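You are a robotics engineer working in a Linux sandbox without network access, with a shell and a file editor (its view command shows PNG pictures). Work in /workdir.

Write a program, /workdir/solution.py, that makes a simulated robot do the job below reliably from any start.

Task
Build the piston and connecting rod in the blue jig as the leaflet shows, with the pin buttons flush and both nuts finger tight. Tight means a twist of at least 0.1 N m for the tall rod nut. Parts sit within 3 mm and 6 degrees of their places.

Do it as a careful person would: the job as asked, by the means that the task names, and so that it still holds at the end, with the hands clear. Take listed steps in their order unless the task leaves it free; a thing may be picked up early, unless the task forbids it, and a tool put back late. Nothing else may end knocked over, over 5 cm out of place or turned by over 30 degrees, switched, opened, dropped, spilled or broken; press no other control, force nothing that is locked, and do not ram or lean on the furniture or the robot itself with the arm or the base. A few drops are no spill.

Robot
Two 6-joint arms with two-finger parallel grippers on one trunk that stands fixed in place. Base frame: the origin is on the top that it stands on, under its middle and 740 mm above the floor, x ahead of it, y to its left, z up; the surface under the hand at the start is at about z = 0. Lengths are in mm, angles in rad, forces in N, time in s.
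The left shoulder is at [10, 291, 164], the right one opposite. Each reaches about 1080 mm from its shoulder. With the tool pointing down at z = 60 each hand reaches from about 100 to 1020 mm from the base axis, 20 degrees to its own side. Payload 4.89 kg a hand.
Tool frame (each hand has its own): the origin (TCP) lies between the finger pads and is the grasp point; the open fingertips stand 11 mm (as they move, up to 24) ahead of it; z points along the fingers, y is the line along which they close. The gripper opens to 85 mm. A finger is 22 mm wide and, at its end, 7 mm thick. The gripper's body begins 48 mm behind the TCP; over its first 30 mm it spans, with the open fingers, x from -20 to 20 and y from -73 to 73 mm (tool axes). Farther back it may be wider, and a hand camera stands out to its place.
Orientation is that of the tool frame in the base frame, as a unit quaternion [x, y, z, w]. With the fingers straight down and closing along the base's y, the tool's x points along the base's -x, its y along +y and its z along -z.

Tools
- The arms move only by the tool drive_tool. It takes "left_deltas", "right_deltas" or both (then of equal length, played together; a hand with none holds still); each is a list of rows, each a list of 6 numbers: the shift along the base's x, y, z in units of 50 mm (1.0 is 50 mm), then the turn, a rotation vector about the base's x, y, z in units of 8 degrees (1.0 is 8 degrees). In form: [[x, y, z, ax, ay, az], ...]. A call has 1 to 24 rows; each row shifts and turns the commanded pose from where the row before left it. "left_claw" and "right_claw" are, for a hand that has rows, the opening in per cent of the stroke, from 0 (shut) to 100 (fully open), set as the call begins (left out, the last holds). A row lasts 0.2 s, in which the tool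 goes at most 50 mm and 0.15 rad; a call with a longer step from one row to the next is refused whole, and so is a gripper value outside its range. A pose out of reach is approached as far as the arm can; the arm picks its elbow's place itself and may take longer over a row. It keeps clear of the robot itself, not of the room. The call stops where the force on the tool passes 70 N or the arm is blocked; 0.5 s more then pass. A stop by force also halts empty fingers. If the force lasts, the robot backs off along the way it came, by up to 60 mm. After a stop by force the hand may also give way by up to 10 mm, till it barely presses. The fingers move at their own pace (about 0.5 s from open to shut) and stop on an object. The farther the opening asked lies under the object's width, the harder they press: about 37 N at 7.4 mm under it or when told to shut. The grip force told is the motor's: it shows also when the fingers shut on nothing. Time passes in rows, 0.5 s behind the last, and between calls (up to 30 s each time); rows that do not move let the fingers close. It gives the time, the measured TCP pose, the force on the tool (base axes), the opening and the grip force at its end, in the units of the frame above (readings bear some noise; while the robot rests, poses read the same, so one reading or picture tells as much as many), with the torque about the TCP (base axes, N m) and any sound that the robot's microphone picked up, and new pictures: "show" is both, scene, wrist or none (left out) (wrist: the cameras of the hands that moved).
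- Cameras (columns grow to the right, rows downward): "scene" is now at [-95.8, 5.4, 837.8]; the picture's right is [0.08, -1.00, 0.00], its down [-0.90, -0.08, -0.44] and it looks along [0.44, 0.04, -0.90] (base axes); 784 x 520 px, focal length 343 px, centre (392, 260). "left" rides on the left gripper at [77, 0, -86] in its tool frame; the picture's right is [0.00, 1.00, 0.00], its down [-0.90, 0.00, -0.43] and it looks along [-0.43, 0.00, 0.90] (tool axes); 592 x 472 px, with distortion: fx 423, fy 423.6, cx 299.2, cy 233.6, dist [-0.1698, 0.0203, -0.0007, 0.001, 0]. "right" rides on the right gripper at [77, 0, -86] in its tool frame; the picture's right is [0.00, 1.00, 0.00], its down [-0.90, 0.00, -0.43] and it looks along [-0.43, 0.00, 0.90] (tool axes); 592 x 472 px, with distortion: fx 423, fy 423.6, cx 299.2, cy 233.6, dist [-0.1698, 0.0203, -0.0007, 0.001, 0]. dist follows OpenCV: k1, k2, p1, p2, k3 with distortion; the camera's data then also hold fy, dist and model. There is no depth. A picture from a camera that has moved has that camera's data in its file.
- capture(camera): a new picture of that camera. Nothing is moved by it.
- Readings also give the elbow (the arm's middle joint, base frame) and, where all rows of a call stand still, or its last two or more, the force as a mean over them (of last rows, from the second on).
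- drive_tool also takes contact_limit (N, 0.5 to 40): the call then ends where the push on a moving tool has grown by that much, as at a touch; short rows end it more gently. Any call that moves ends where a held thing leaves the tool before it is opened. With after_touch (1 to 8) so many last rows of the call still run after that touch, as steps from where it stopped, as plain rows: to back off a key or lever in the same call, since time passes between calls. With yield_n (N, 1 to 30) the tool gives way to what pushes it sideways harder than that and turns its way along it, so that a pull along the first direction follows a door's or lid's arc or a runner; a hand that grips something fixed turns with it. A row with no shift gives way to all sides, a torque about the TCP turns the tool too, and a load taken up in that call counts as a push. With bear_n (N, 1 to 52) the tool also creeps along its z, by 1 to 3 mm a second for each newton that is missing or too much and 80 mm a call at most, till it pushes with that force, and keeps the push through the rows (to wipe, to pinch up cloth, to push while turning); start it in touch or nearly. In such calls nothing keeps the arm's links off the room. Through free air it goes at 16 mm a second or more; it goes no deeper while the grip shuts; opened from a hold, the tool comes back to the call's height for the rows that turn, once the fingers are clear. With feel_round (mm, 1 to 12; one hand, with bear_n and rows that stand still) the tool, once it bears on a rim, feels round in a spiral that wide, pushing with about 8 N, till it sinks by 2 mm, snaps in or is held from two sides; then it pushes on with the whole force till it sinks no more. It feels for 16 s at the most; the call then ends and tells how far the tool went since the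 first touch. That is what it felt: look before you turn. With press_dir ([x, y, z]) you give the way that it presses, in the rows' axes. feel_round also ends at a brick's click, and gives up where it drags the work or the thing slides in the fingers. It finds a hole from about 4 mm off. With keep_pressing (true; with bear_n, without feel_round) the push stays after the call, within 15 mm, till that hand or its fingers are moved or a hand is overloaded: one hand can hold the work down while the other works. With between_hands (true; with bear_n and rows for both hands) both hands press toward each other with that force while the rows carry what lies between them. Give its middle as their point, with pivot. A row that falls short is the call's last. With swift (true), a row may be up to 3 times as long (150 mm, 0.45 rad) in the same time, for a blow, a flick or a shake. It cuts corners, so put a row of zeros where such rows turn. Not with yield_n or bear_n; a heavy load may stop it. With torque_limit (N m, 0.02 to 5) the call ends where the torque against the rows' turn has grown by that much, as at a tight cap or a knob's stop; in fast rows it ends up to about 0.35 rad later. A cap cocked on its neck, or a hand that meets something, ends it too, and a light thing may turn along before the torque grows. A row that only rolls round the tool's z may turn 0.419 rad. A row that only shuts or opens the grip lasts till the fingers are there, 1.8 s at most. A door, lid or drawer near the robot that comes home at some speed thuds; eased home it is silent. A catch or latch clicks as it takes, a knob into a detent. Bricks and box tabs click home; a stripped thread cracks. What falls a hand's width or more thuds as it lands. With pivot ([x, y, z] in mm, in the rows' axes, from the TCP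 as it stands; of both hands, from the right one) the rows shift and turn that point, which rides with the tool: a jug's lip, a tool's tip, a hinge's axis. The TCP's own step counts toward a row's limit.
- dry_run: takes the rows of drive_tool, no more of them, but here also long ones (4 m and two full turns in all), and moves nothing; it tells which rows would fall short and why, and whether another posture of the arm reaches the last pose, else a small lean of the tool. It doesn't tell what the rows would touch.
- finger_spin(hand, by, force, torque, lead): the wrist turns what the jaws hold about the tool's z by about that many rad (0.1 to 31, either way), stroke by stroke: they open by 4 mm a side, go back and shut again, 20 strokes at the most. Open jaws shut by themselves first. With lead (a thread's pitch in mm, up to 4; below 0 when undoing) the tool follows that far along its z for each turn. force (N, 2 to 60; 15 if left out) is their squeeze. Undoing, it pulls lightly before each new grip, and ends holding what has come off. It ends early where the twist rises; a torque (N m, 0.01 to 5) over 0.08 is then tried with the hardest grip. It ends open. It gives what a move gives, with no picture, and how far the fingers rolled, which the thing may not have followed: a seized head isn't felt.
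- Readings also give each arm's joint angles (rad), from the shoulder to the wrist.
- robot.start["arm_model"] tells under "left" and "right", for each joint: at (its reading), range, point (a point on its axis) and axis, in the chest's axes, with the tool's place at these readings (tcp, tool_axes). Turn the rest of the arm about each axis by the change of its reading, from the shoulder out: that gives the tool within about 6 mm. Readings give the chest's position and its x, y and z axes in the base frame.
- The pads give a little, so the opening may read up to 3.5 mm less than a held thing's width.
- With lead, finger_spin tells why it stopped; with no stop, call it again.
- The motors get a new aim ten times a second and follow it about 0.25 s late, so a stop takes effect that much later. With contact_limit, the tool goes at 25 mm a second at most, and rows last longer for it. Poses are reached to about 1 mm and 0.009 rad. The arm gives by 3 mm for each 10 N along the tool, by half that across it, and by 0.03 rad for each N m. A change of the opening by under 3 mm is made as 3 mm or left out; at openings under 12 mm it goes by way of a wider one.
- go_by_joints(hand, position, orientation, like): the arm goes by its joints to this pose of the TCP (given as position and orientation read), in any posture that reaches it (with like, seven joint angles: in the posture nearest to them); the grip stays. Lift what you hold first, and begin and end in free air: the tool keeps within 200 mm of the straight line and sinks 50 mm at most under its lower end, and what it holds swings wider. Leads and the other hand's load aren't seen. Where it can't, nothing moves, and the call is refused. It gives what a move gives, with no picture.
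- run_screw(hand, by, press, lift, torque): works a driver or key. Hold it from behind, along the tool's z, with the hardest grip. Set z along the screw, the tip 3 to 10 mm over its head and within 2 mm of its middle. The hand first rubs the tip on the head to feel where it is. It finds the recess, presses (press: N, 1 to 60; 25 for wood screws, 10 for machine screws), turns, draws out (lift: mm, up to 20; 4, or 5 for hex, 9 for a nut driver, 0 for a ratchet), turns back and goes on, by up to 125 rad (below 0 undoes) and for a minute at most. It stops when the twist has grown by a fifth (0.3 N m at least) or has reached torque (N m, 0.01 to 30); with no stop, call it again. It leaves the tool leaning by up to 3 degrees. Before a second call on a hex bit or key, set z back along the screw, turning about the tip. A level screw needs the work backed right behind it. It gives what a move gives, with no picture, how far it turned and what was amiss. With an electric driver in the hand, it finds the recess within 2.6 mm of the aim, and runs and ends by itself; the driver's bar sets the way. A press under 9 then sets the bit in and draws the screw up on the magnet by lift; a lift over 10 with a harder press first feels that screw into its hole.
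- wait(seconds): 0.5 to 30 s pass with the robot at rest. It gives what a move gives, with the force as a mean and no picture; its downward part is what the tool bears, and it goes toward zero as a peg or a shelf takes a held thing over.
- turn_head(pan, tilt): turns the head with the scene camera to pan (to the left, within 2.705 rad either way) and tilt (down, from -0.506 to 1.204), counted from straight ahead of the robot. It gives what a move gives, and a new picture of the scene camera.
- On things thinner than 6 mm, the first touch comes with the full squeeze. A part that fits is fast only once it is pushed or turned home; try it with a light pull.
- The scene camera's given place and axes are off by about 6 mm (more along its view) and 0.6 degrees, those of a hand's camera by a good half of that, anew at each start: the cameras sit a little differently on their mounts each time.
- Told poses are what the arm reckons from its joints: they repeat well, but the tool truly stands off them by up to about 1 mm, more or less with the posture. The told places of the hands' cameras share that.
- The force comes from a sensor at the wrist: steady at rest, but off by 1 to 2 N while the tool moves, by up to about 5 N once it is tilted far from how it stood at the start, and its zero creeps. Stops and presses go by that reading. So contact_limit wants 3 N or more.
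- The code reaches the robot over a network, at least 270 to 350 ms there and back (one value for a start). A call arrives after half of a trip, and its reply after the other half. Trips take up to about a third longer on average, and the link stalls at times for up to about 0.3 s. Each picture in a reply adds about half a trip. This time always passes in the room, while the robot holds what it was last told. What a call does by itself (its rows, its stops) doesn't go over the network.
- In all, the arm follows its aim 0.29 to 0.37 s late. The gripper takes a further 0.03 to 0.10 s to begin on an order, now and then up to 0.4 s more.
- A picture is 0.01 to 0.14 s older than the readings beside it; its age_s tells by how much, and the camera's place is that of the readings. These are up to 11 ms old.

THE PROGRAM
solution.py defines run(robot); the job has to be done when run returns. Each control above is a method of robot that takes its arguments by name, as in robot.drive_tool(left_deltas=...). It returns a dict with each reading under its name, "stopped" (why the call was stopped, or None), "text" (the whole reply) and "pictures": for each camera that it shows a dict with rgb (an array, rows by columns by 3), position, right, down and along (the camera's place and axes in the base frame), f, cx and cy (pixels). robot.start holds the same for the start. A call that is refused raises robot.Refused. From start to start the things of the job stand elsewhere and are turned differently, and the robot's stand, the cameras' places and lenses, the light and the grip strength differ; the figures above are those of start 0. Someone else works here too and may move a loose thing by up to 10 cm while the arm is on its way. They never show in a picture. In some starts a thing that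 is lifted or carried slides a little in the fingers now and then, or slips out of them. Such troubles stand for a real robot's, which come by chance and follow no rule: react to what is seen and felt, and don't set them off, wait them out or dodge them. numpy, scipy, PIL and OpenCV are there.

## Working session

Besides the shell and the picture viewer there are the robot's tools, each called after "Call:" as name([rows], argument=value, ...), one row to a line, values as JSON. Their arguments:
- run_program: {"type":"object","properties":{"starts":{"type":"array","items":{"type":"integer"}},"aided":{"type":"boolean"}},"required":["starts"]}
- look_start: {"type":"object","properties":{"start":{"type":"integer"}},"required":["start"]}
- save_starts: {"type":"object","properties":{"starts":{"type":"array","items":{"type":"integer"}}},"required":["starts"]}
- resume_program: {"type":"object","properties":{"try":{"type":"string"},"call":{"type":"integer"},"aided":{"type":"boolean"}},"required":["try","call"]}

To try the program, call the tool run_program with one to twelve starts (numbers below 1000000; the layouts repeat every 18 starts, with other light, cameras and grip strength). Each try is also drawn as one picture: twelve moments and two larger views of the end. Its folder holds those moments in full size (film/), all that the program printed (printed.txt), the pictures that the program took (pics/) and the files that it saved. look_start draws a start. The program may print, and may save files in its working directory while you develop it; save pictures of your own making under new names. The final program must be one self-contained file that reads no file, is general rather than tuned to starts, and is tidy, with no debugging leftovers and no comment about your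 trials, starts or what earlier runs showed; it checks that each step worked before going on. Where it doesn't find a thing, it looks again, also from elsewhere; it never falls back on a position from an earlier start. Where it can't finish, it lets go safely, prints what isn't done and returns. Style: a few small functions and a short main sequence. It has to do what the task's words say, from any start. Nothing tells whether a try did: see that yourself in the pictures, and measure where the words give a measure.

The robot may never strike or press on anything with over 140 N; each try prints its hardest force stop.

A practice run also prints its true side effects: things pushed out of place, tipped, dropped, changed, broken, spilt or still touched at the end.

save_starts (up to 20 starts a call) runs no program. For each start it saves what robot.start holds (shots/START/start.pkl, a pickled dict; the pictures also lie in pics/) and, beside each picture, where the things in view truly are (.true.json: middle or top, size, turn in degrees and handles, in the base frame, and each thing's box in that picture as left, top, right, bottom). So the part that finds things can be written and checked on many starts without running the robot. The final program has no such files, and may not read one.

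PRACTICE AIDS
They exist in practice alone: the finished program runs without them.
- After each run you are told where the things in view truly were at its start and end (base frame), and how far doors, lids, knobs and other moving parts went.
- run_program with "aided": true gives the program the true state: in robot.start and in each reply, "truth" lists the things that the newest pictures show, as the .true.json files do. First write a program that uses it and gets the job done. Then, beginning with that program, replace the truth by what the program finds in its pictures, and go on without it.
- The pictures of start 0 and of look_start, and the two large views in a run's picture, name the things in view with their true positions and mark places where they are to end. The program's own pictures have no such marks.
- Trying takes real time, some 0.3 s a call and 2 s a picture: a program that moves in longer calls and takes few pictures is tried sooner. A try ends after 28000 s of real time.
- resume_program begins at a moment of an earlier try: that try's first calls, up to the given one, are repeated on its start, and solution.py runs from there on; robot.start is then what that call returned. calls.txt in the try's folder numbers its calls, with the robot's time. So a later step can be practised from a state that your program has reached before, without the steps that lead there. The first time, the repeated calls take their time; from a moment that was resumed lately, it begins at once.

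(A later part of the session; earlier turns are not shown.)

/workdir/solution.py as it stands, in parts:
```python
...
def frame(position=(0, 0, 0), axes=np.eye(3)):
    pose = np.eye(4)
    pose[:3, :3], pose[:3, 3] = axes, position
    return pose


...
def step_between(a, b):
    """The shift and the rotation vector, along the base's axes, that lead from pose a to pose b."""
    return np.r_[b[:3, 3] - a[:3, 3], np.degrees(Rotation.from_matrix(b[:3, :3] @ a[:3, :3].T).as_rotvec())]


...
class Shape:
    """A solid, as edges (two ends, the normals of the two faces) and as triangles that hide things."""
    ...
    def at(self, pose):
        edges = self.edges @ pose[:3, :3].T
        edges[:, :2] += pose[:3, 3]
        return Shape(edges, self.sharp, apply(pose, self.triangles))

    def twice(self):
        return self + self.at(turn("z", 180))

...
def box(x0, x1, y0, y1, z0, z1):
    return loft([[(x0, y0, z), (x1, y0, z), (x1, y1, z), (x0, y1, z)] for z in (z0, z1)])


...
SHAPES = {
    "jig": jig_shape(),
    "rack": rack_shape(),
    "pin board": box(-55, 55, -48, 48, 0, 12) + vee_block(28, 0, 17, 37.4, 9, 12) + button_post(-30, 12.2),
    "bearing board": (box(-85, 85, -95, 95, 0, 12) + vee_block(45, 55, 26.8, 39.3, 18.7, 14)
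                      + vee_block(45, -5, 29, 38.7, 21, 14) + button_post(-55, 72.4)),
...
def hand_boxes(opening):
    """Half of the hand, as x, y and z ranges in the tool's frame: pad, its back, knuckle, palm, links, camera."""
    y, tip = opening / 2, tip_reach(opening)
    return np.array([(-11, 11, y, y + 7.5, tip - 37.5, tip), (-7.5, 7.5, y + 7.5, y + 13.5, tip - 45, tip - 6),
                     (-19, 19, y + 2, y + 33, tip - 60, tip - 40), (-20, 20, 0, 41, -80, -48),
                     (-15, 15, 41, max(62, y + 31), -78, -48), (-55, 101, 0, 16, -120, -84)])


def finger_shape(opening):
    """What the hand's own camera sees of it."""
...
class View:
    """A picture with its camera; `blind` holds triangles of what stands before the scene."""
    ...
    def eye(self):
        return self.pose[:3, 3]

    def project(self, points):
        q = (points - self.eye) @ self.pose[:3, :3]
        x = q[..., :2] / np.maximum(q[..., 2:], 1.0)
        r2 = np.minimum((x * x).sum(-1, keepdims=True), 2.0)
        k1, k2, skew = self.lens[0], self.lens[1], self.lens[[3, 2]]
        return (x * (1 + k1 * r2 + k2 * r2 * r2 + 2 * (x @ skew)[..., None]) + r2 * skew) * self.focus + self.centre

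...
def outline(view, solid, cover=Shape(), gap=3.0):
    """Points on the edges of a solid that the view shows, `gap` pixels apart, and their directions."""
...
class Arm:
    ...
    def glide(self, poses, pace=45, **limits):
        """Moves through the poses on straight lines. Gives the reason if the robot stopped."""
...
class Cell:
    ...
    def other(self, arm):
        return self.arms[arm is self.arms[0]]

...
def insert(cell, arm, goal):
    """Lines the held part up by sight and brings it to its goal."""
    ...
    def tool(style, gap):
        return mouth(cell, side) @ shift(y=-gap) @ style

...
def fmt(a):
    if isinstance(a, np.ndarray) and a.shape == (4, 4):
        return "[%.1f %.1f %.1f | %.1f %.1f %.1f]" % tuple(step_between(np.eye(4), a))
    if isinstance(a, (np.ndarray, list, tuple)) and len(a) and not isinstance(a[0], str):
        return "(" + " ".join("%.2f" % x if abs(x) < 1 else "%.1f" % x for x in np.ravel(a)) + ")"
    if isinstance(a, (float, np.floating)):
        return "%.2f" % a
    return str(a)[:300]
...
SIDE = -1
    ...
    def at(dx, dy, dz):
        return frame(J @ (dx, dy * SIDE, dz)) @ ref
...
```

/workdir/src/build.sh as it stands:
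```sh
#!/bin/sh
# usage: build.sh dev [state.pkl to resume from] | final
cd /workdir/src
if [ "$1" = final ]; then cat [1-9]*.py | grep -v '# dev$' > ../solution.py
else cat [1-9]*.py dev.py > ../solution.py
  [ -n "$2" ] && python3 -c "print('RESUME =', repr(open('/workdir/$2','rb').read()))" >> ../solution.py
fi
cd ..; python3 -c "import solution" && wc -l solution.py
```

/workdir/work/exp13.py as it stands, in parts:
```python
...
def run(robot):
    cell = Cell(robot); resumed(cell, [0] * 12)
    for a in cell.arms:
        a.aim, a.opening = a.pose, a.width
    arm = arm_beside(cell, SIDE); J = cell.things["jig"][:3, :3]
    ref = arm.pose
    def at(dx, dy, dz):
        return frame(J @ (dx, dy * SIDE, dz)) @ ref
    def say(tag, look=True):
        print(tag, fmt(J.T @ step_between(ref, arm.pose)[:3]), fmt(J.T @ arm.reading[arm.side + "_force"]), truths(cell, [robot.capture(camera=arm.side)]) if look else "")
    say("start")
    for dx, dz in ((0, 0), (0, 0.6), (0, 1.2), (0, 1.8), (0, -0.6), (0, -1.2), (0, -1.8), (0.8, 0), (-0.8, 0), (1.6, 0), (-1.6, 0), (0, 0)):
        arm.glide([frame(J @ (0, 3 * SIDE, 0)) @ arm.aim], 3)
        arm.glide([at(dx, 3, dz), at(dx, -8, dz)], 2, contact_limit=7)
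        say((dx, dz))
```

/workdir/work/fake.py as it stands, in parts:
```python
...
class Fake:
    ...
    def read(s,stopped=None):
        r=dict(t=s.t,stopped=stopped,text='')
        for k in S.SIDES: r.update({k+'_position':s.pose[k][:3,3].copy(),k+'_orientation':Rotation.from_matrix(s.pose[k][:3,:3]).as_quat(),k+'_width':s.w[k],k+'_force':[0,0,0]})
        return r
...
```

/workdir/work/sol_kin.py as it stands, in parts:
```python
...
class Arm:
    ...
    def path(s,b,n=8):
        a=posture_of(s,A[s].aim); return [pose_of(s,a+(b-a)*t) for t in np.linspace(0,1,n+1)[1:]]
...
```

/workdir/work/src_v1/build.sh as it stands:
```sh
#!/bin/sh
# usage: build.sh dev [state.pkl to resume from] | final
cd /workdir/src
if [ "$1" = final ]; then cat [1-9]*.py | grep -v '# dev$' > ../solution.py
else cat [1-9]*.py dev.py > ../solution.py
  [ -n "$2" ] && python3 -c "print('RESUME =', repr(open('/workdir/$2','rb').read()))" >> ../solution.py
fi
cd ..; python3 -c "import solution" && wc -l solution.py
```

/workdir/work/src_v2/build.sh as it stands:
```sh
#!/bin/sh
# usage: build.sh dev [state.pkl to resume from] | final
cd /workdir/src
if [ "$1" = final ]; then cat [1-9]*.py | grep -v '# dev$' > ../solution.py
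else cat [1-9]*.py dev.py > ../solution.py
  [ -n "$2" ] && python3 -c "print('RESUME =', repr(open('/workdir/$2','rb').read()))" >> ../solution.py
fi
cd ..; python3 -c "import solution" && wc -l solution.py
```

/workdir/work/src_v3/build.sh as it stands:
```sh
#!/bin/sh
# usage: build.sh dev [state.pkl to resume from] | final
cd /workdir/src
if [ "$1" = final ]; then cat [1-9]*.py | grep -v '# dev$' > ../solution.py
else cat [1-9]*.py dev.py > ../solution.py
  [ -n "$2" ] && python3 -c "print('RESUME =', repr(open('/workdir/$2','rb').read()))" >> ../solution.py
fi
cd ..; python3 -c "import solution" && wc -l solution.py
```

View /workdir/work/m.png

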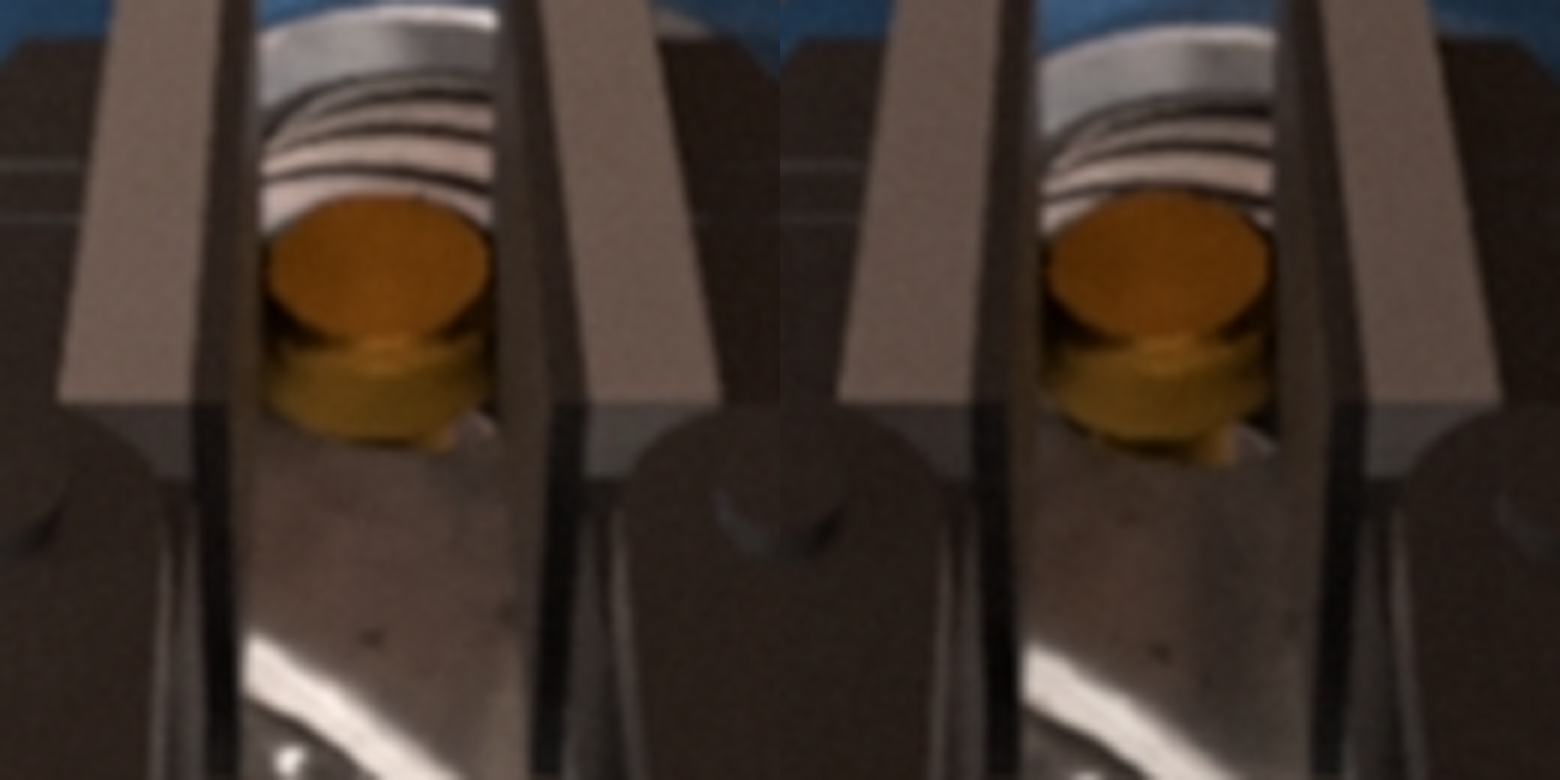

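```bash
cd /workdir; cat runs/024_start30/pics/237_left.json | head -c 900; echo; cat > work/ov.py <<'EOF'
import pickle,json,sys,cv2,numpy as np
sys.path.insert(0,'/workdir')
import solution as S
def load(run,n,side,state):
    st=pickle.load(open(state,'rb')); a=[a for a in st['arms'] if a['side']==side][0]
    j=json.load(open(f'{run}/pics/{n:03d}_{side}.json')); rgb=cv2.imread(f'{run}/pics/{n:03d}_{side}.png')[...,::-1]
    j['rgb']=rgb; v=S.View(j); v.tool=a['bias']@v.told@np.linalg.inv(S.CAMERA); v.pose=a['bias']@v.told@a['mount']; v.rgb=rgb
    return v,st
def draw(v,solids,box,k=7):
    x0,y0,x1,y1=box
    im=cv2.resize(np.ascontiguousarray(v.rgb[y0:y1,x0:x1,::-1]),None,fx=k,fy=k,interpolation=cv2.INTER_CUBIC)
    im=np.clip(255*(im/255.)**0.7,0,255).astype(np.uint8)
    for solid,col,cover in solids:
        p,d=S.outline(v,solid,cover,1.0)
        for q in v.project(p):
            cv2.circle(im,(int((q[0]+.5-x0)*k),int((q[1]+.5-y0)*k)),1,col,-1)
    return im
EOF
python3 - <<'EOF'
import sys; sys.path.insert(0,'work')
from ov import *
np.set_printoptions(precision=2,suppress=True,linewidth=200)
v,st=load('runs/024_start30',237,'left','runs/022_start30/state08.pkl')
grip=pickle.load(open('runs/022_start30/views/028.pkl','rb'))['grip']
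print(grip)
B=v.tool@np.linalg.inv(grip); J=st['things']['jig']; P=st['things']['piston']
print('button in jig',S.step_between(np.eye(4),np.linalg.inv(J)@B), 'tool',(np.linalg.inv(J)@v.tool)[:3,3])
f=S.finger_shape(13.9).at(v.tool)
a=draw(v,[],(240,290,370,420),6)
b=draw(v,[(S.SHAPES['button'].at(B),(0,255,0),f),(S.SHAPES['piston'].at(P),(255,0,255),f),(S.box(*S.hand_boxes(13.9)[0]).twice().at(v.tool),(255,255,0),S.Shape())],(240,290,370,420),6)
cv2.imwrite('work/m.png',np.hstack([a,b]))
EOF
```

```text
{"position": [269.9, 46.6, 151.5], "right": [0.8629, 0.0165, -0.5051], "down": [0.2392, -0.8937, 0.3795], "along": [-0.4452, -0.4484, -0.7751], "f": 423.0, "cx": 299.2, "cy": 233.6, "fy": 423.6, "dist": [-0.1698, 0.0203, -0.0007, 0.001, 0], "model": "radial", "age_s": 0.048}
[[ 0.   -1.    0.   -0.  ]
 [-1.   -0.   -0.   -7.8 ]
 [ 0.   -0.   -1.   17.48]
 [ 0.    0.    0.    1.  ]]
button in jig [  1.43 -30.22  64.     0.77 -30.33   1.18] tool [ -7.22 -38.33  79.03]
```

View /workdir/work/m.png

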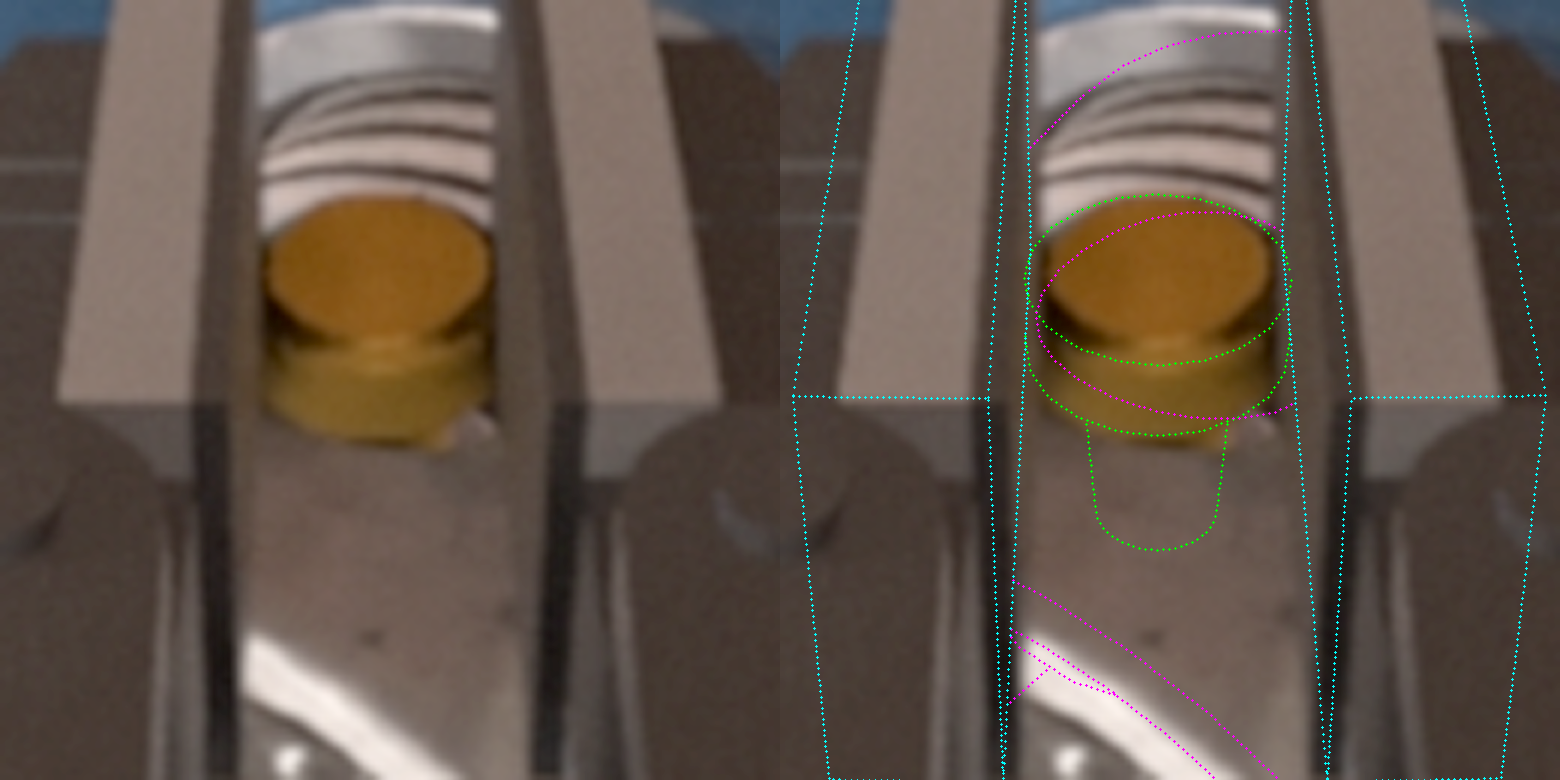

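```bash
cd /workdir && python3 - <<'EOF'
s=open('work/exp13.py').read()
i=s.index('    say("start")')
s=s[:i]+'''    say("start")
    for dx, dz, force in ((0, 0, 12), (0, 0, 17), (0, 0, 22), (1, 0, 17), (-1, 0, 17), (-2, 0, 17), (0, 1, 17), (0, -1, 17), (0, 2, 17)):
        arm.glide([frame(J @ (0, 5 * SIDE, 0)) @ arm.aim], 3)
        arm.glide([at(dx, 4, dz), at(dx, -12, dz)], 2, contact_limit=force)
        say((dx, dz, force))
        print("      T", fmt(J.T @ arm.reading[arm.side + "_ft_torque"]), "other", fmt(J.T @ arm.reading[cell.other(arm).side + "_force"]), arm.width, (arm.reading["stopped"] or "")[:30])
'''
open('work/exp14.py','w').write(s)
EOF
src/build.sh dev runs/022_start30/state08.pkl && (echo "SIDE = -1"; cat work/exp14.py) >> solution.py
```

```text
1896 solution.py
```

Call:
resume_program(try="022_start30", call=162, aided=true)

```text
start 30: the program ran to its end; ended at 411 s after 29 calls; force stops 0; side effects: pr piston is still touched; pr button0 is still touched; picture: runs/025_start30/film.png
truly, at the start (base frame, mm): new piston middle [458.0, 214.0, 24.0], turned 92.0 degrees; connecting rod middle [294.0, 87.0, 80.0], turned -101.0 degrees; gudgeon pin middle [184.0, 248.0, 38.0], turned -90.0 degrees; bearing shell middle [286.0, -311.0, 32.0], turned -91.0 degrees; crankpin gauge middle [287.0, -251.0, 44.0], turned -91.0 degrees; bearing shell middle [285.0, -366.0, 24.0], turned -91.0 degrees; rod cap middle [312.0, -456.0, 18.0], turned -32.0 degrees; tall rod nut middle [139.0, -64.0, 7.0], turned 92.0 degrees; tall rod nut middle [327.0, -46.0, 8.0], turned -133.0 degrees; leaflet middle [550.0, -61.0, 133.0], turned -94.0 degrees; rod rack middle [294.0, 87.0, 51.0], turned -101.0 degrees
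truly, at the end (base frame, mm): new piston middle [222.0, -71.0, 60.0], turned 91.0 degrees; connecting rod middle [222.0, -70.0, 117.0], turned -90.0 degrees; gudgeon pin middle [222.0, -72.0, 63.0], turned 91.0 degrees; pin button middle [221.0, -47.0, 65.0], turned -2.0 degrees; tall rod nut middle [139.0, -64.0, 7.0], turned 92.0 degrees; tall rod nut middle [327.0, -46.0, 8.0], turned -133.0 degrees; rod rack middle [294.0, 87.0, 51.0], turned -101.0 degrees; bearing board middle [241.0, -305.0, 24.0], turned -91.0 degrees; pin board middle [211.0, 248.0, 24.0], turned -90.0 degrees; leaflet middle [550.0, -61.0, 133.0], turned -94.0 degrees
start (0.00 0.00 0.00) (-0.30 -2.6 0.10) ton(0 -0 60 t0) pin(0 1 63 t6) ton(0 -25 63 t87)
(0, 0, 12) (-0.50 0.50 -0.20) (0.10 -3.3 0.30) ton(-1 1 60 t0) pin(-1 2 63 t2) ton(0 -24 63 t87)
      T (0.23 0.07 0.17) other (0.10 0.90 -0.10) 13.9 stopped in row 7 (left hand): 
(0, 0, 17) (-0.30 0.60 -0.00) (0.30 -4.5 -0.10) ton(-1 1 60 t0) pin(-1 2 63 t3) ton(0 -24 63 t87)
      T (0.18 0.08 0.16) other (0.50 0.60 -0.30) 13.9 stopped in row 8 (left hand): 
(0, 0, 22) (0.30 0.60 -0.00) (-1.8 -4.1 1.0) ton(0 -0 60 t0) pin(0 2 63 t2) ton(0 -24 63 t87)
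      T (0.17 0.02 0.17) other (0.40 0.60 -0.30) 13.9 stopped in row 8 (left hand): 
(1, 0, 17) (0.60 0.60 0.10) (-0.10 -3.9 0.00) ton(-1 1 60 t0) pin(-1 3 63 t2) ton(1 -24 63 t87)
      T (0.16 0.08 0.15) other (0.40 0.90 -0.10) 13.9 stopped in row 8 (left hand): 
(-1, 0, 17) (-0.90 1.0 -0.40) (0.30 -5.0 0.40) ton(-1 1 60 t0) pin(-1 2 63 t3) ton(-1 -24 63 t87)
      T (0.28 0.01 0.17) other (0.10 0.80 -0.00) 13.9 stopped in row 8 (left hand): 
(-2, 0, 17) (-1.8 1.0 0.50) (-0.20 -4.2 0.30) ton(-1 1 60 t1) pin(-1 3 63 t1) ton(-2 -23 64 t87)
      T (0.19 0.03 0.16) other (0.20 0.60 -0.20) 13.9 stopped in row 8 (left hand): 
(0, 1, 17) (-0.10 0.80 0.20) (0.40 -4.2 -0.10) ton(-1 1 60 t1) pin(-1 3 63 t4) ton(0 -24 63 t87)
      T (0.15 0.07 0.14) other (0.10 0.60 -0.00) 13.9 stopped in row 9 (left hand): 
(0, -1, 17) (-0.20 0.80 -0.50) (-0.10 -3.8 -0.10) ton(-1 1 60 t0) pin(-1 -0 63 t8) ton(0 -24 63 t87)
      T (0.13 0.01 0.13) other (-0.10 0.60 -0.40) 13.9 stopped in row 8 (left hand): 
(0, 2, 17) (0.10 1.00 1.4) (-0.00 -4.1 -1.3) ton(-1 1 60 t1) pin(-1 2 63 t7) ton(0 -23 65 t87)
      T (0.19 0.03 0.15) other (0.10 0.60 -0.40) 13.9 stopped in row 9 (left hand):
```

```bash
cd /workdir; cat work/dv.py; cat work/sub.py; grep -n "def links" -A42 src/40_arms.py src/25_robot.py | tail -36 | cut -c1-170
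```

```text
"""dv.py run n[,n..] [-s scale] [-r radius] : overlays of saved views; crops round the TCP"""
import sys,glob,pickle,re,numpy as np,cv2
sys.path.insert(0,'/workdir'); sys.path.insert(0,'/workdir/work')
import solution as S
from data import overlay,sheet
from PIL import Image
def get(run,n):
    d=pickle.load(open(f'/workdir/runs/{run}/views/{n:03d}.pkl','rb'))
    pics=sorted(p for p in glob.glob(f'/workdir/runs/{run}/pics/*.png') if not p.split('/')[-1].startswith('000'))
    v=S.View.__new__(S.View); v.__dict__.update(d['meta']); v.field=None
    v.raw=np.asarray(Image.open(pics[n-1]).convert('RGB')); v.image=cv2.GaussianBlur(v.raw.astype(np.float32),(0,0),0.7)
    other='left' if d['side']=='right' else 'right'
    bars=[S.MAST]+S.links(d['side'],d['poses'][d['side']])[:3]+S.links(other,d['poses'][other])
    v.blind=sum((S.bar(*l) for l in bars),S.finger_shape(v.opening).at(v.tool)).triangles
    return v,d
def solid(d,without=()): return sum((S.shape_of(n).at(p) for n,p in d['things'].items() if n not in without),S.Shape())
if __name__=='__main__':
    a=sys.argv; opt=lambda k,x: float(a[a.index(k)+1]) if k in a else x
    ims=[]
    for n in map(int,a[2].split(',')):
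        v,d=get(a[1],n); sol=solid(d)
        if d['holds']: sol=sol+S.shape_of(d['holds']).at(v.tool@np.linalg.inv(d['grip']))
        r=opt('-r',0)
        im=overlay(v,[] if '-n' in a else [sol],None,opt('-s',1),(S.apply(v.tool,(opt('-x',0),0,opt('-z',25))),r) if r else None)
        ims.append(im[::-1,::-1])
    sheet(ims,int(opt('-c',3)))
def sub(path, a, b, n=1):
    path='/workdir/src/'+path if not path.startswith(('/','work')) else path
    s=open(path).read(); assert s.count(a)>=1, (path,a); assert n==0 or s.count(a)==n,(path,a,s.count(a)); open(path,'w').write(s.replace(a,b))
src/25_robot.py-74-    joints = [(0, 0, -164), (0, 0, 0), (0, -138, 0), (x, -138, z), (x, -7, z), (reach, -7, height),
src/25_robot.py-75-              (reach, -SIDE_STEP, height)]
src/25_robot.py-76-    joints = np.r_[apply(frame(ARM_BASE) @ turn("z", swing), joints) * (1, SIDES[side], 1),
src/25_robot.py-77-                   apply(pose, [(0, 0, -HAND_LENGTH), (0, 0, -115)])]
src/25_robot.py-78-    hand = apply(pose, [(0, -48, -52), (0, 48, -52), (-30, 0, -100), (82, 0, -100), (0, 0, -52), (0, 0, 5)])
src/25_robot.py-79-    return list(zip(joints, joints[1:], (75, 64, 55, 60, 45, 42, 42, 40))) + list(zip(hand[::2], hand[1::2], [24] * 3))
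src/25_robot.py-80-
src/25_robot.py-81-
src/25_robot.py-82-def balls_along(bars):
src/25_robot.py-83-    return np.concatenate([np.linspace(np.r_[a, radius], np.r_[b, radius], 2 + int(norm(b - a) / radius))
src/25_robot.py-84-                           for a, b, radius in bars])
src/25_robot.py-85-
src/25_robot.py-86-
src/25_robot.py-87-def box_gaps(boxes, pose, balls):
src/25_robot.py-88-    """The least distance from each box of a hand at `pose`, or from its mirror image, to the balls."""
src/25_robot.py-89-    points = (balls[:, :3] - pose[:3, 3]) @ pose[:3, :3]
src/25_robot.py-90-    points[:, 1] = abs(points[:, 1])
src/25_robot.py-91-    out = np.maximum(boxes[:, None, 0::2] - points, points - boxes[:, None, 1::2])
src/25_robot.py-92-    return (norm(np.maximum(out, 0), axis=2) + np.minimum(out.max(2), 0) - balls[:, 3]).min(1, initial=99)
src/25_robot.py-93-
src/25_robot.py-94-
src/25_robot.py-95-def ball_gap(some, others):
src/25_robot.py-96-    return (cdist(some[:, :3], others[:, :3]) - some[:, 3:] - others[:, 3]).min(initial=99)
src/25_robot.py-97-
src/25_robot.py-98-
src/25_robot.py-99-def swing_limits(side, pose, things):
src/25_robot.py-100-    """How far an arm can swing before its shoulder's housing meets something tall, or might."""
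src/25_robot.py-101-    swing = posture_of(side, pose)[0]
src/25_robot.py-102-    if "rack" not in things:
src/25_robot.py-103-        return -165, max(swing, -5) + 1
src/25_robot.py-104-    balls = np.concatenate([skin_at(*thing) for thing in things.items()])
src/25_robot.py-105-    tall = balls[balls[:, 2] > 105, :2] * (1, SIDES[side]) - ARM_BASE[:2]
src/25_robot.py-106-    met = heading(tall[norm(tall, axis=1) < 222].T) + 90
src/25_robot.py-107-    return min(met[met < swing].max(initial=-185) + 20, swing - 1), max(met[met >= swing].min(initial=185) - 20, swing + 1)
src/25_robot.py-108-
src/25_robot.py-109-
```

```bash
cd /workdir && grep -v " pic " runs/022_start25/log.txt | awk '/===== first nut/{f=1} f' | cut -c1-190 | head -50; grep -E "locate (first|second) nut|set up" runs/022_start25/log.txt | head -5; echo ======; grep -E "=====|SETBACK|take |fault" runs/022_start19/log.txt | cut -c1-170 | tail -48
```

```text
 782.4 ===== first nut cpu 190.57 MB 461 21:10
 806.5 take first nut right [3.5 -6.1 32.0 | -155.9 90.0 0.0] 27 17.50 (0.00 0.00)
 806.5 confirm first nut [-0.8 1.5 0.0 | 0.0 0.0 1.0] 0.85
 818.5 in hand first nut (-0.14 0.12 0.24 -0.87 -1.4 0.05) -> (0.02 0.02 0.42) 0.71
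 818.5 sighted jig [-0.2 0.1 0.1 | -0.0 -0.0 0.1] 0.64
 826.4 feed first nut (0.00 0.00 0.00) 0.21 (-0.30 0.60 1.5)
 830.4 sighted jig [-0.1 0.1 0.0 | 0.0 -0.0 0.1] 0.62
 830.4 inspect first nut [-0.1 0.7 0.4 | 0.6 0.2 -0.0] 0.87
 842.4 sighted jig [-0.3 -0.1 0.1 | 0.0 -0.0 0.2] 0.65
 842.4 nut height [-0.2 -0.1 7.1 | -0.0 -0.0 31.2] 0.79
 917.9 spin [0.2 -0.4 26.8 | -0.2 0.0 149.9] 19]; fingers rolled: 1.047; strokes: 1
 926.8 spin [0.3 -0.4 27.5 | -0.2 -0.2 150.1] 19]; fingers rolled: 1.047; strokes: 1
 936.0 spin [0.0 -0.3 27.3 | -0.2 -0.3 150.2] 19]; fingers rolled: 1.047; strokes: 1
 945.2 spin [0.1 0.3 27.9 | -0.2 0.3 150.1] 19]; fingers rolled: 1.047; strokes: 1
 954.5 spin [0.0 -0.7 28.0 | 0.2 -0.0 -169.1] 19]; fingers rolled: 0.157; strokes: 2; stopped: the twist at the wrist rose to the torque asked for
 970.2 sighted jig [-0.2 0.0 0.0 | -0.0 -0.0 0.1] 0.64
 970.2 nut height [0.2 -0.2 0.4 | 0.1 0.0 12.2] 0.76
 970.2 ===== second nut cpu 215.01 MB 523 21:14
 970.2 SETBACK the second nut cannot be taken
1004.7 locate second nut [316.9 -47.2 10.0 | -0.0 -0.0 70.8] 0.66
1017.4 closely second nut [317.9 -46.9 10.0 | -0.0 0.0 -127.6] 0.77
1017.4 SETBACK the second nut cannot be taken
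1050.2 locate second nut [317.3 -47.5 10.0 | -0.0 0.0 0.2] 0.72
1064.0 closely second nut [317.7 -47.1 10.0 | -0.0 0.0 -127.3] 0.77
1064.0 SETBACK the second nut cannot be taken
1096.7 locate second nut [317.4 -47.7 10.0 | -0.0 0.0 -127.0] 0.66
1110.5 closely second nut [317.7 -46.8 9.6 | -0.0 0.0 -127.2] 0.77
1110.5 SETBACK the second nut cannot be taken
1143.3 locate second nut [317.3 -47.6 9.6 | -0.0 0.0 -126.9] 0.66
1157.5 closely second nut [317.9 -46.9 10.0 | -0.0 0.0 -127.6] 0.75
1157.5 SETBACK the second nut cannot be taken
1190.3 locate second nut [317.0 -47.7 10.0 | -0.0 -0.0 52.7] 0.72
1204.1 closely second nut [317.9 -46.8 10.0 | -0.0 0.0 53.3] 0.78
1204.1 SETBACK the second nut cannot be taken
1236.9 locate second nut [317.1 -47.7 10.0 | -0.0 0.0 63.4] 0.68
1250.9 closely second nut [317.8 -47.0 10.0 | 0.0 0.0 -125.3] 0.73
1250.9 SETBACK the second nut cannot be taken
1283.6 locate second nut [317.2 -47.7 10.0 | -0.0 0.0 -114.7] 0.68
1297.4 closely second nut [317.7 -47.0 10.0 | -0.0 0.0 -126.0] 0.78
1297.4 SETBACK the second nut cannot be taken
1330.2 locate second nut [317.1 -47.6 10.0 | -0.0 -0.0 0.2] 0.64
1343.5 closely second nut [317.7 -46.9 10.0 | -0.0 0.0 -127.3] 0.77
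1343.5 SETBACK the second nut cannot be taken
1376.2 locate second nut [317.3 -47.3 10.0 | -0.0 -0.0 -179.9] 0.70
1389.3 closely second nut [317.6 -47.0 9.8 | -0.0 0.0 -128.4] 0.77
1389.3 SETBACK the second nut cannot be taken
1422.0 locate second nut [317.5 -47.6 10.0 | -0.0 0.0 -126.8] 0.66
1435.2 closely second nut [317.9 -46.7 10.0 | 0.0 -0.0 52.7] 0.78
1435.2 SETBACK the second nut cannot be taken
1468.0 locate second nut [317.2 -47.7 10.0 | 0.0 -0.0 63.2] 0.68
  47.4 set up left [271.8 -19.1 -1.1 | -0.0 0.0 -0.2] (0.00 0.00 1.1)
  83.1 set up right [271.2 -21.0 -1.0 | -0.0 0.0 -0.0] (0.64 1.9 1.0)
 106.2 locate first nut [164.1 -32.0 0.0 | 0.0 0.0 -139.4] 0.80
 106.2 locate second nut [317.7 -47.3 10.0 | -0.0 -0.0 60.9] 0.78
1004.7 locate second nut [316.9 -47.2 10.0 | -0.0 -0.0 70.8] 0.66
======
   0.0 ===== finding the things cpu 0.69 MB 89 20:50
 164.4 ===== piston cpu 96.36 MB 390 20:57
 180.2 take piston left [0.0 -0.0 41.9 | -0.0 -180.0 -0.0] 70 0.00 (0.00 0.00)
 180.2 SETBACK the piston is not where it was
 182.3 fault left left hand would fall short: row 4, 5, 6 (row 4: the arm would meet the other arm; short by 9.0 mm and 0.017 rad; no clear posture reaches the last pos
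 230.5 take piston right [0.0 -0.0 41.9 | -0.0 -180.0 -0.0] 70 0.00 (0.00 0.00)
 262.6 ===== rod cpu 117.07 MB 390 20:58
 272.9 take rod right [-0.0 -0.0 20.8 | -127.3 -127.3 -0.0] 78.80 0 (0.00 0.00)
 304.6 ===== pin cpu 122.69 MB 390 20:59
 304.6 fault right right hand would fall short: row 6, 7, 8 (row 6: the arm would meet the robot's body; short by 83.0 mm and 0.0 rad; another posture of the arm reaches
 304.6 fault right right hand would fall short: row 6, 7, 8 (row 6: the arm would meet the robot's body; short by 83.0 mm and 0.0 rad; another posture of the arm reaches
 304.6 fault right right hand would fall short: row 8, 9 (row 8: the arm would meet the robot's body; short by 203.0 mm and 0.0 rad; another posture of the arm reaches t
 304.6 fault right right hand would fall short: row 8, 9 (row 8: the arm would meet the robot's body; short by 203.0 mm and 0.0 rad; another posture of the arm reaches t
 304.6 fault right right hand would fall short: row 6, 7, 8 (row 6: the arm would meet the robot's body; short by 81.0 mm and 0.0 rad; another posture of the arm reaches
 304.6 fault right right hand would fall short: row 6, 7, 8 (row 6: the arm would meet the robot's body; short by 81.0 mm and 0.0 rad; another posture of the arm reaches
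 304.6 fault right right hand would fall short: row 8, 9, 10, 11, 12, 13 (row 8: the arm would meet the robot's body; short by 204.0 mm and 0.0 rad; another posture of t
 304.6 fault right right hand would fall short: row 8, 9, 10, 11, 12, 13 (row 8: the arm would meet the robot's body; short by 204.0 mm and 0.0 rad; another posture of t
 304.6 fault right right hand would fall short: row 8, 9, 10 (row 8: the arm would meet the robot's body; short by 195.0 mm and 0.0 rad; another posture of the arm reach
 324.9 take pin right [6.6 25.3 11.4 | -111.1 -119.3 46.0] 28 7 (33.2 15.0)
 377.8 ===== pin buttons cpu 133.33 MB 390 21:01
 394.1 fault left left hand would fall short: row 8 (row 8: the arm would meet the robot's body; short by 4.0 mm and 0.0 rad; another posture of the arm reaches the las
 394.1 fault left left hand would fall short: row 8 (row 8: the arm would meet the robot's body; short by 4.0 mm and 0.0 rad; another posture of the arm reaches the las
 405.0 take first button left [11.7 -1.3 20.3 | -111.1 -119.3 46.0] 28 28.50 (31.5 29.0)
 415.4 SETBACK the left arm did not get there (it fell short)
 460.2 take first button right [9.5 -12.7 16.5 | 111.1 -119.3 -46.0] 28 28.50 (0.72 15.0)
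 476.9 SETBACK the right arm did not get there (stopped in row 4 (right hand): the held thing left the tool; the commanded pose is now the measured )
 536.8 take first button right [-0.0 -12.7 19.0 | -119.3 119.3 15.7] 28 28.50 (3.3 15.0)
 613.7 take second button left [-0.0 -7.8 17.5 | 127.3 -127.3 0.0] 28 8.50 (4.0 0.00)
 680.5 SETBACK the second button is not in its place
 719.0 take second button left [-0.0 -12.7 19.0 | -119.3 119.3 15.7] 28 28.50 (2.2 15.0)
 770.4 ===== lower shell cpu 174.74 MB 390 21:09
 802.3 take lower shell left [-14.5 0.0 6.4 | 178.5 -0.0 23.5] 39.20 24.32 (15.0 15.0)
 833.1 ===== gauge cpu 199.61 MB 390 21:11
 843.2 take gauge left [-0.0 0.0 19.0 | 180.0 0.0 0.0] 40 0 (0.00 0.00)
 870.7 ===== upper shell cpu 206.97 MB 503 21:12
 895.3 take upper shell left [5.7 -0.0 -41.1 | 0.0 -15.0 -0.0] 39.20 20.40 (15.0 15.0)
 938.4 ===== cap cpu 225.09 MB 503 21:13
 952.2 take cap left [-0.0 -0.0 18.3 | -127.3 -127.3 -0.0] 85 0 (0.00 0.00)
 982.3 ===== first nut cpu 235.05 MB 546 21:14
1003.4 take first nut left [7.0 -0.0 32.0 | -180.0 0.0 0.0] 27 17.50 (0.00 0.00)
1147.8 ===== second nut cpu 257.79 MB 546 21:18
1169.1 take second nut left [-7.4 23.3 6.6 | 48.1 63.1 -59.6] 21 163 (18.5 18.5)
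1212.7 take second nut left [0.0 19.8 26.3 | 100.8 100.8 -41.8] 29 73.50 (53.2 45.0)
1262.9 take second nut left [7.0 -0.0 32.0 | -180.0 0.0 0.0] 27 17.50 (0.25 0.00)
2968.0 ===== pressing the buttons flush again cpu 329.62 MB 547 22:13
```

```bash
cd /workdir && grep -v " pic " runs/022_start19/log.txt | awk '$1>1262' | cut -c1-170 | awk 'NR<16 || NR%12==0' | head -40; cat work/t_plan.py | head -60; cat work/fake.py
```

```text
1262.9 take second nut left [7.0 -0.0 32.0 | -180.0 0.0 0.0] 27 17.50 (0.25 0.00)
1262.9 confirm second nut [-0.1 0.2 -0.0 | 0.0 0.0 -0.5] 0.82
1275.3 in hand second nut (0.54 -0.30 0.42 -0.07 -0.13 0.00) -> (0.04 0.03 1.3) 0.72
1275.3 sighted jig [0.3 -0.3 -0.1 | -0.0 0.0 0.0] 0.64
1284.7 feed second nut (0.00 0.00 0.00) 2.07 (0.70 0.20 1.8)
1287.6 feed second nut (0.67 1.3 -0.00) 1.77 (0.50 -1.6 1.2)
1291.6 sighted jig [0.4 -0.1 -0.1 | -0.0 0.0 0.0] 0.62
1291.6 inspect second nut [-0.7 -1.0 0.3 | 0.1 0.2 0.0] 0.80
1300.0 sighted jig [0.2 -0.0 0.0 | 0.0 0.0 -0.0] 0.64
1300.0 nut height [0.1 0.2 9.1 | -0.1 0.0 31.7] 0.81
1395.3 spin [-0.5 -0.2 27.4 | -0.3 -0.1 7.0] 9]; fingers rolled: 1.047; strokes: 2
1412.0 spin [0.8 0.1 27.7 | -0.3 -0.0 6.0] 9]; fingers rolled: 1.047; strokes: 2
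1429.6 spin [0.1 -0.3 27.7 | -0.0 -0.1 6.4] 9]; fingers rolled: 1.047; strokes: 2
1446.9 spin [-0.2 -0.3 27.3 | -0.0 -0.1 5.4] 9]; fingers rolled: 1.047; strokes: 2
1463.8 spin [-0.9 -0.3 27.6 | -0.0 -0.1 5.2] 9]; fingers rolled: 1.047; strokes: 2
1604.5 nut height [-0.2 0.1 1.0 | -0.0 -0.1 -6.5] 0.72
1778.1 spin [-0.0 -0.4 27.6 | -0.1 0.1 3.4] 9]; fingers rolled: 1.047; strokes: 2
1934.3 spin [-1.1 -0.5 27.5 | -0.1 -0.1 2.4] 9]; fingers rolled: 1.047; strokes: 2
2090.5 spin [-0.2 -0.3 27.7 | -0.0 -0.0 2.0] 9]; fingers rolled: 1.047; strokes: 2
2284.5 nut height [0.2 -0.3 0.9 | 0.1 -0.0 45.6] 0.74
2457.0 spin [-1.1 -0.3 28.1 | -0.0 -0.0 -0.7] 9]; fingers rolled: 1.047; strokes: 2
2614.4 spin [-0.3 0.5 28.0 | -0.5 -0.2 -1.1] 9]; fingers rolled: 1.047; strokes: 2
2774.3 spin [-0.3 -0.4 27.5 | -0.2 -0.2 -1.9] 9]; fingers rolled: 1.047; strokes: 2
2968.0 nut height [-0.0 0.2 0.3 | -0.1 -0.0 42.9] 0.82
import sys,pickle,time,numpy as np
sys.argv,args=sys.argv[:1],sys.argv[1:]
sys.path.insert(0,'/workdir/work'); import fake; from fake import S,inv
ORDER=["piston","rod","pin","first button","second button","lower shell","gauge","upper shell","cap","first nut","second nut"]
def setup(i,name):
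    cell=S.Cell(fake.Fake()); things=pickle.load(open(f'/workdir/work/things{i}.pkl','rb'))
    if (inv(things['jig'])@things['pin board'])[1,3]>0: things['jig']=things['jig']@S.turn('z',180)
    for n,p in things.items(): cell.place(n,p)
    for n in ORDER[:ORDER.index(name)]:
        cell.forget(n); g=S.goal_of(cell,n).pose
        if n=='pin': g=g@S.shift(0,21)
        if 'button' in n: g=g@S.shift(0,6)
        cell.place(n,g); cell.built.append(n)
    return cell
def explain(cell,name,goals,arm,top=25):
    part,goals=cell.things[name],S.variants(name,goals); grasps=S.grasps_of(S.kind_of(name))
    a=S.tilts([part],grasps,S.MOST_TILT)[0]; b=S.goal_costs(part,goals,grasps)
    r0,r1=cell.room(arm),cell.room(arm,without=[name]); rows=[]
    for k,g in enumerate(grasps):
        if a[k]<np.inf and b[:,k].min()<np.inf:
            tool=part@g.pose; src=min(r0.clearance(tool,g.opening),r1.clearance(tool,g.width)); rows.append((-round(src,1),g.cost+a[k]+b[:,k].min(),k))
    print(len(rows))
    for src,c,k in sorted(rows)[:top]:
        g=grasps[k]; tool=part@g.pose; hover=tool@S.shift(z=-S.HOVER)
        dst=max(min(r1.clearance(goals[j].pose@g.pose,w) for w in (g.width,min(85,g.width+8))) for j in np.argsort(b[:,k])[:10] if b[j,k]<np.inf)
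        print('c%.0f'%g.cost,'tot %.0f'%c,'w',g.width,g.opening,'tilt %.0f'%a[k],S.fmt(tool),'src %.1f dst %.1f'%(-src,dst),[round(r0.clearance(p,g.opening),1) for p in (tool@S.shift(z=-15),hover,S.shift(z=60)@hover)])
if __name__=='__main__':
    cell=setup(int(args[0]),args[1]); print(S.fmt(cell.things[args[1]]))
    goals=[S.goal_of(cell,args[1])]
    if len(args)>4: goals=S.spare_goals(cell,args[1],goals[0])
    t=time.time(); p=next(S.plans(cell,args[1],goals,cell.arms),None); print('plan',p and (p[0].side,S.fmt(p[1].pose),p[1][1:],S.fmt(p[2].pose),p[2].cost),time.time()-t)
    explain(cell,args[1],goals,cell.arms[int(args[2])],int(args[3]))
"""kinematic dry run of the planner: fake.py layouts..."""
import sys,pickle,time,os,numpy as np
sys.path.insert(0,'/workdir'); import solution as S
from numpy.linalg import inv
from scipy.spatial.transform import Rotation
class Fake:
    class Refused(Exception): pass
    def __init__(s):
        s.pose={k:S.pose_of(k,(-30,330,600,0,0,0)) for k in S.SIDES}; s.w={k:85 for k in S.SIDES}; s.t=0; s.start=s.read(); s.next_width=0
    def read(s,stopped=None):
        r=dict(t=s.t,stopped=stopped,text='')
        for k in S.SIDES: r.update({k+'_position':s.pose[k][:3,3].copy(),k+'_orientation':Rotation.from_matrix(s.pose[k][:3,:3]).as_quat(),k+'_width':s.w[k],k+'_force':[0,0,0]})
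        return r
    def drive_tool(s,**a):
        for k in S.SIDES:
            rows=a.get(k+'_deltas',[]); assert len(rows)<=24
            for row in rows:
                st=np.array(row)*S.ROW_UNITS
                assert np.linalg.norm(st[:3])<=50.01 and (np.linalg.norm(st[3:])<8.6 or np.linalg.norm(st[3:5])<0.5 and abs(st[5])<24),st
                s.pose[k]=S.stepped(s.pose[k],st); s.t+=0.2
            if k+'_claw' in a: s.w[k]=a[k+'_claw']*.85 or s.next_width
        s.t+=1; return s.read()
    def dry_run(s,**a): return {'every row is in reach':1}
    def finger_spin(s,**a): return s.read('rose to the torque')
LOG=[]
S.note=lambda *a: LOG.append(a); S.watch=S.checkpoint=lambda *a:None
for i in map(int,sys.argv[1:]):
    robot=Fake(); things=pickle.load(open(f'/workdir/work/things{i}.pkl','rb')); LOG.clear()
    if (inv(things['jig'])@things['pin board'])[1,3]>0: things['jig']=things['jig']@S.turn('z',180)
    def survey(cell):
        for n,p in things.items(): cell.place(n,p)
        return True
    S.survey=survey
    class V: tool=np.eye(4)
    S.Cell.look=lambda s,arm: V
    def confirm(cell,name,view): robot.next_width=[l for l in LOG if l[0]=='take'][-1][-2].width if 0 else S._w
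    S.confirm=confirm
    old=getattr(S,'_plans',None) or S.plans; S._plans=old
    def plans(*a):
        for p in old(*a): S._w=p[1].width; yield p
    S.plans=plans
    S.grip_seen=lambda cell,arm,view: arm.grip
    S.sighted=lambda *a: np.eye(4)
    S.inspect=lambda cell,arm,name,goal: cell.place(name,goal.pose)
    S.shows_brass=lambda *a: True
    h=[0]
    def nut_height(*a): h[0]+=1; return 7.5*(h[0]%2)
    S.nut_height=nut_height
    S.find=lambda cell,name,*a: cell.place(name,cell.last_seen[name])
    t=time.process_time(); S.run(robot)
    out=[]
    for l in LOG:
        if l[0]=='take':
            kind=S.kind_of(l[1]); out.append('%s:%s c%d t%s'%(l[1].replace('first ','1').replace('second ','2')[:6],l[2][0],l[5],'/'.join('%.0f'%x for x in l[6])))
        if l[0] in('SETBACK','UNFINISHED'): out.append(str(l[1]))
    print(i,'cpu %.0f sim %.0f'%(time.process_time()-t,robot.t),' '.join(out),flush=True)
```

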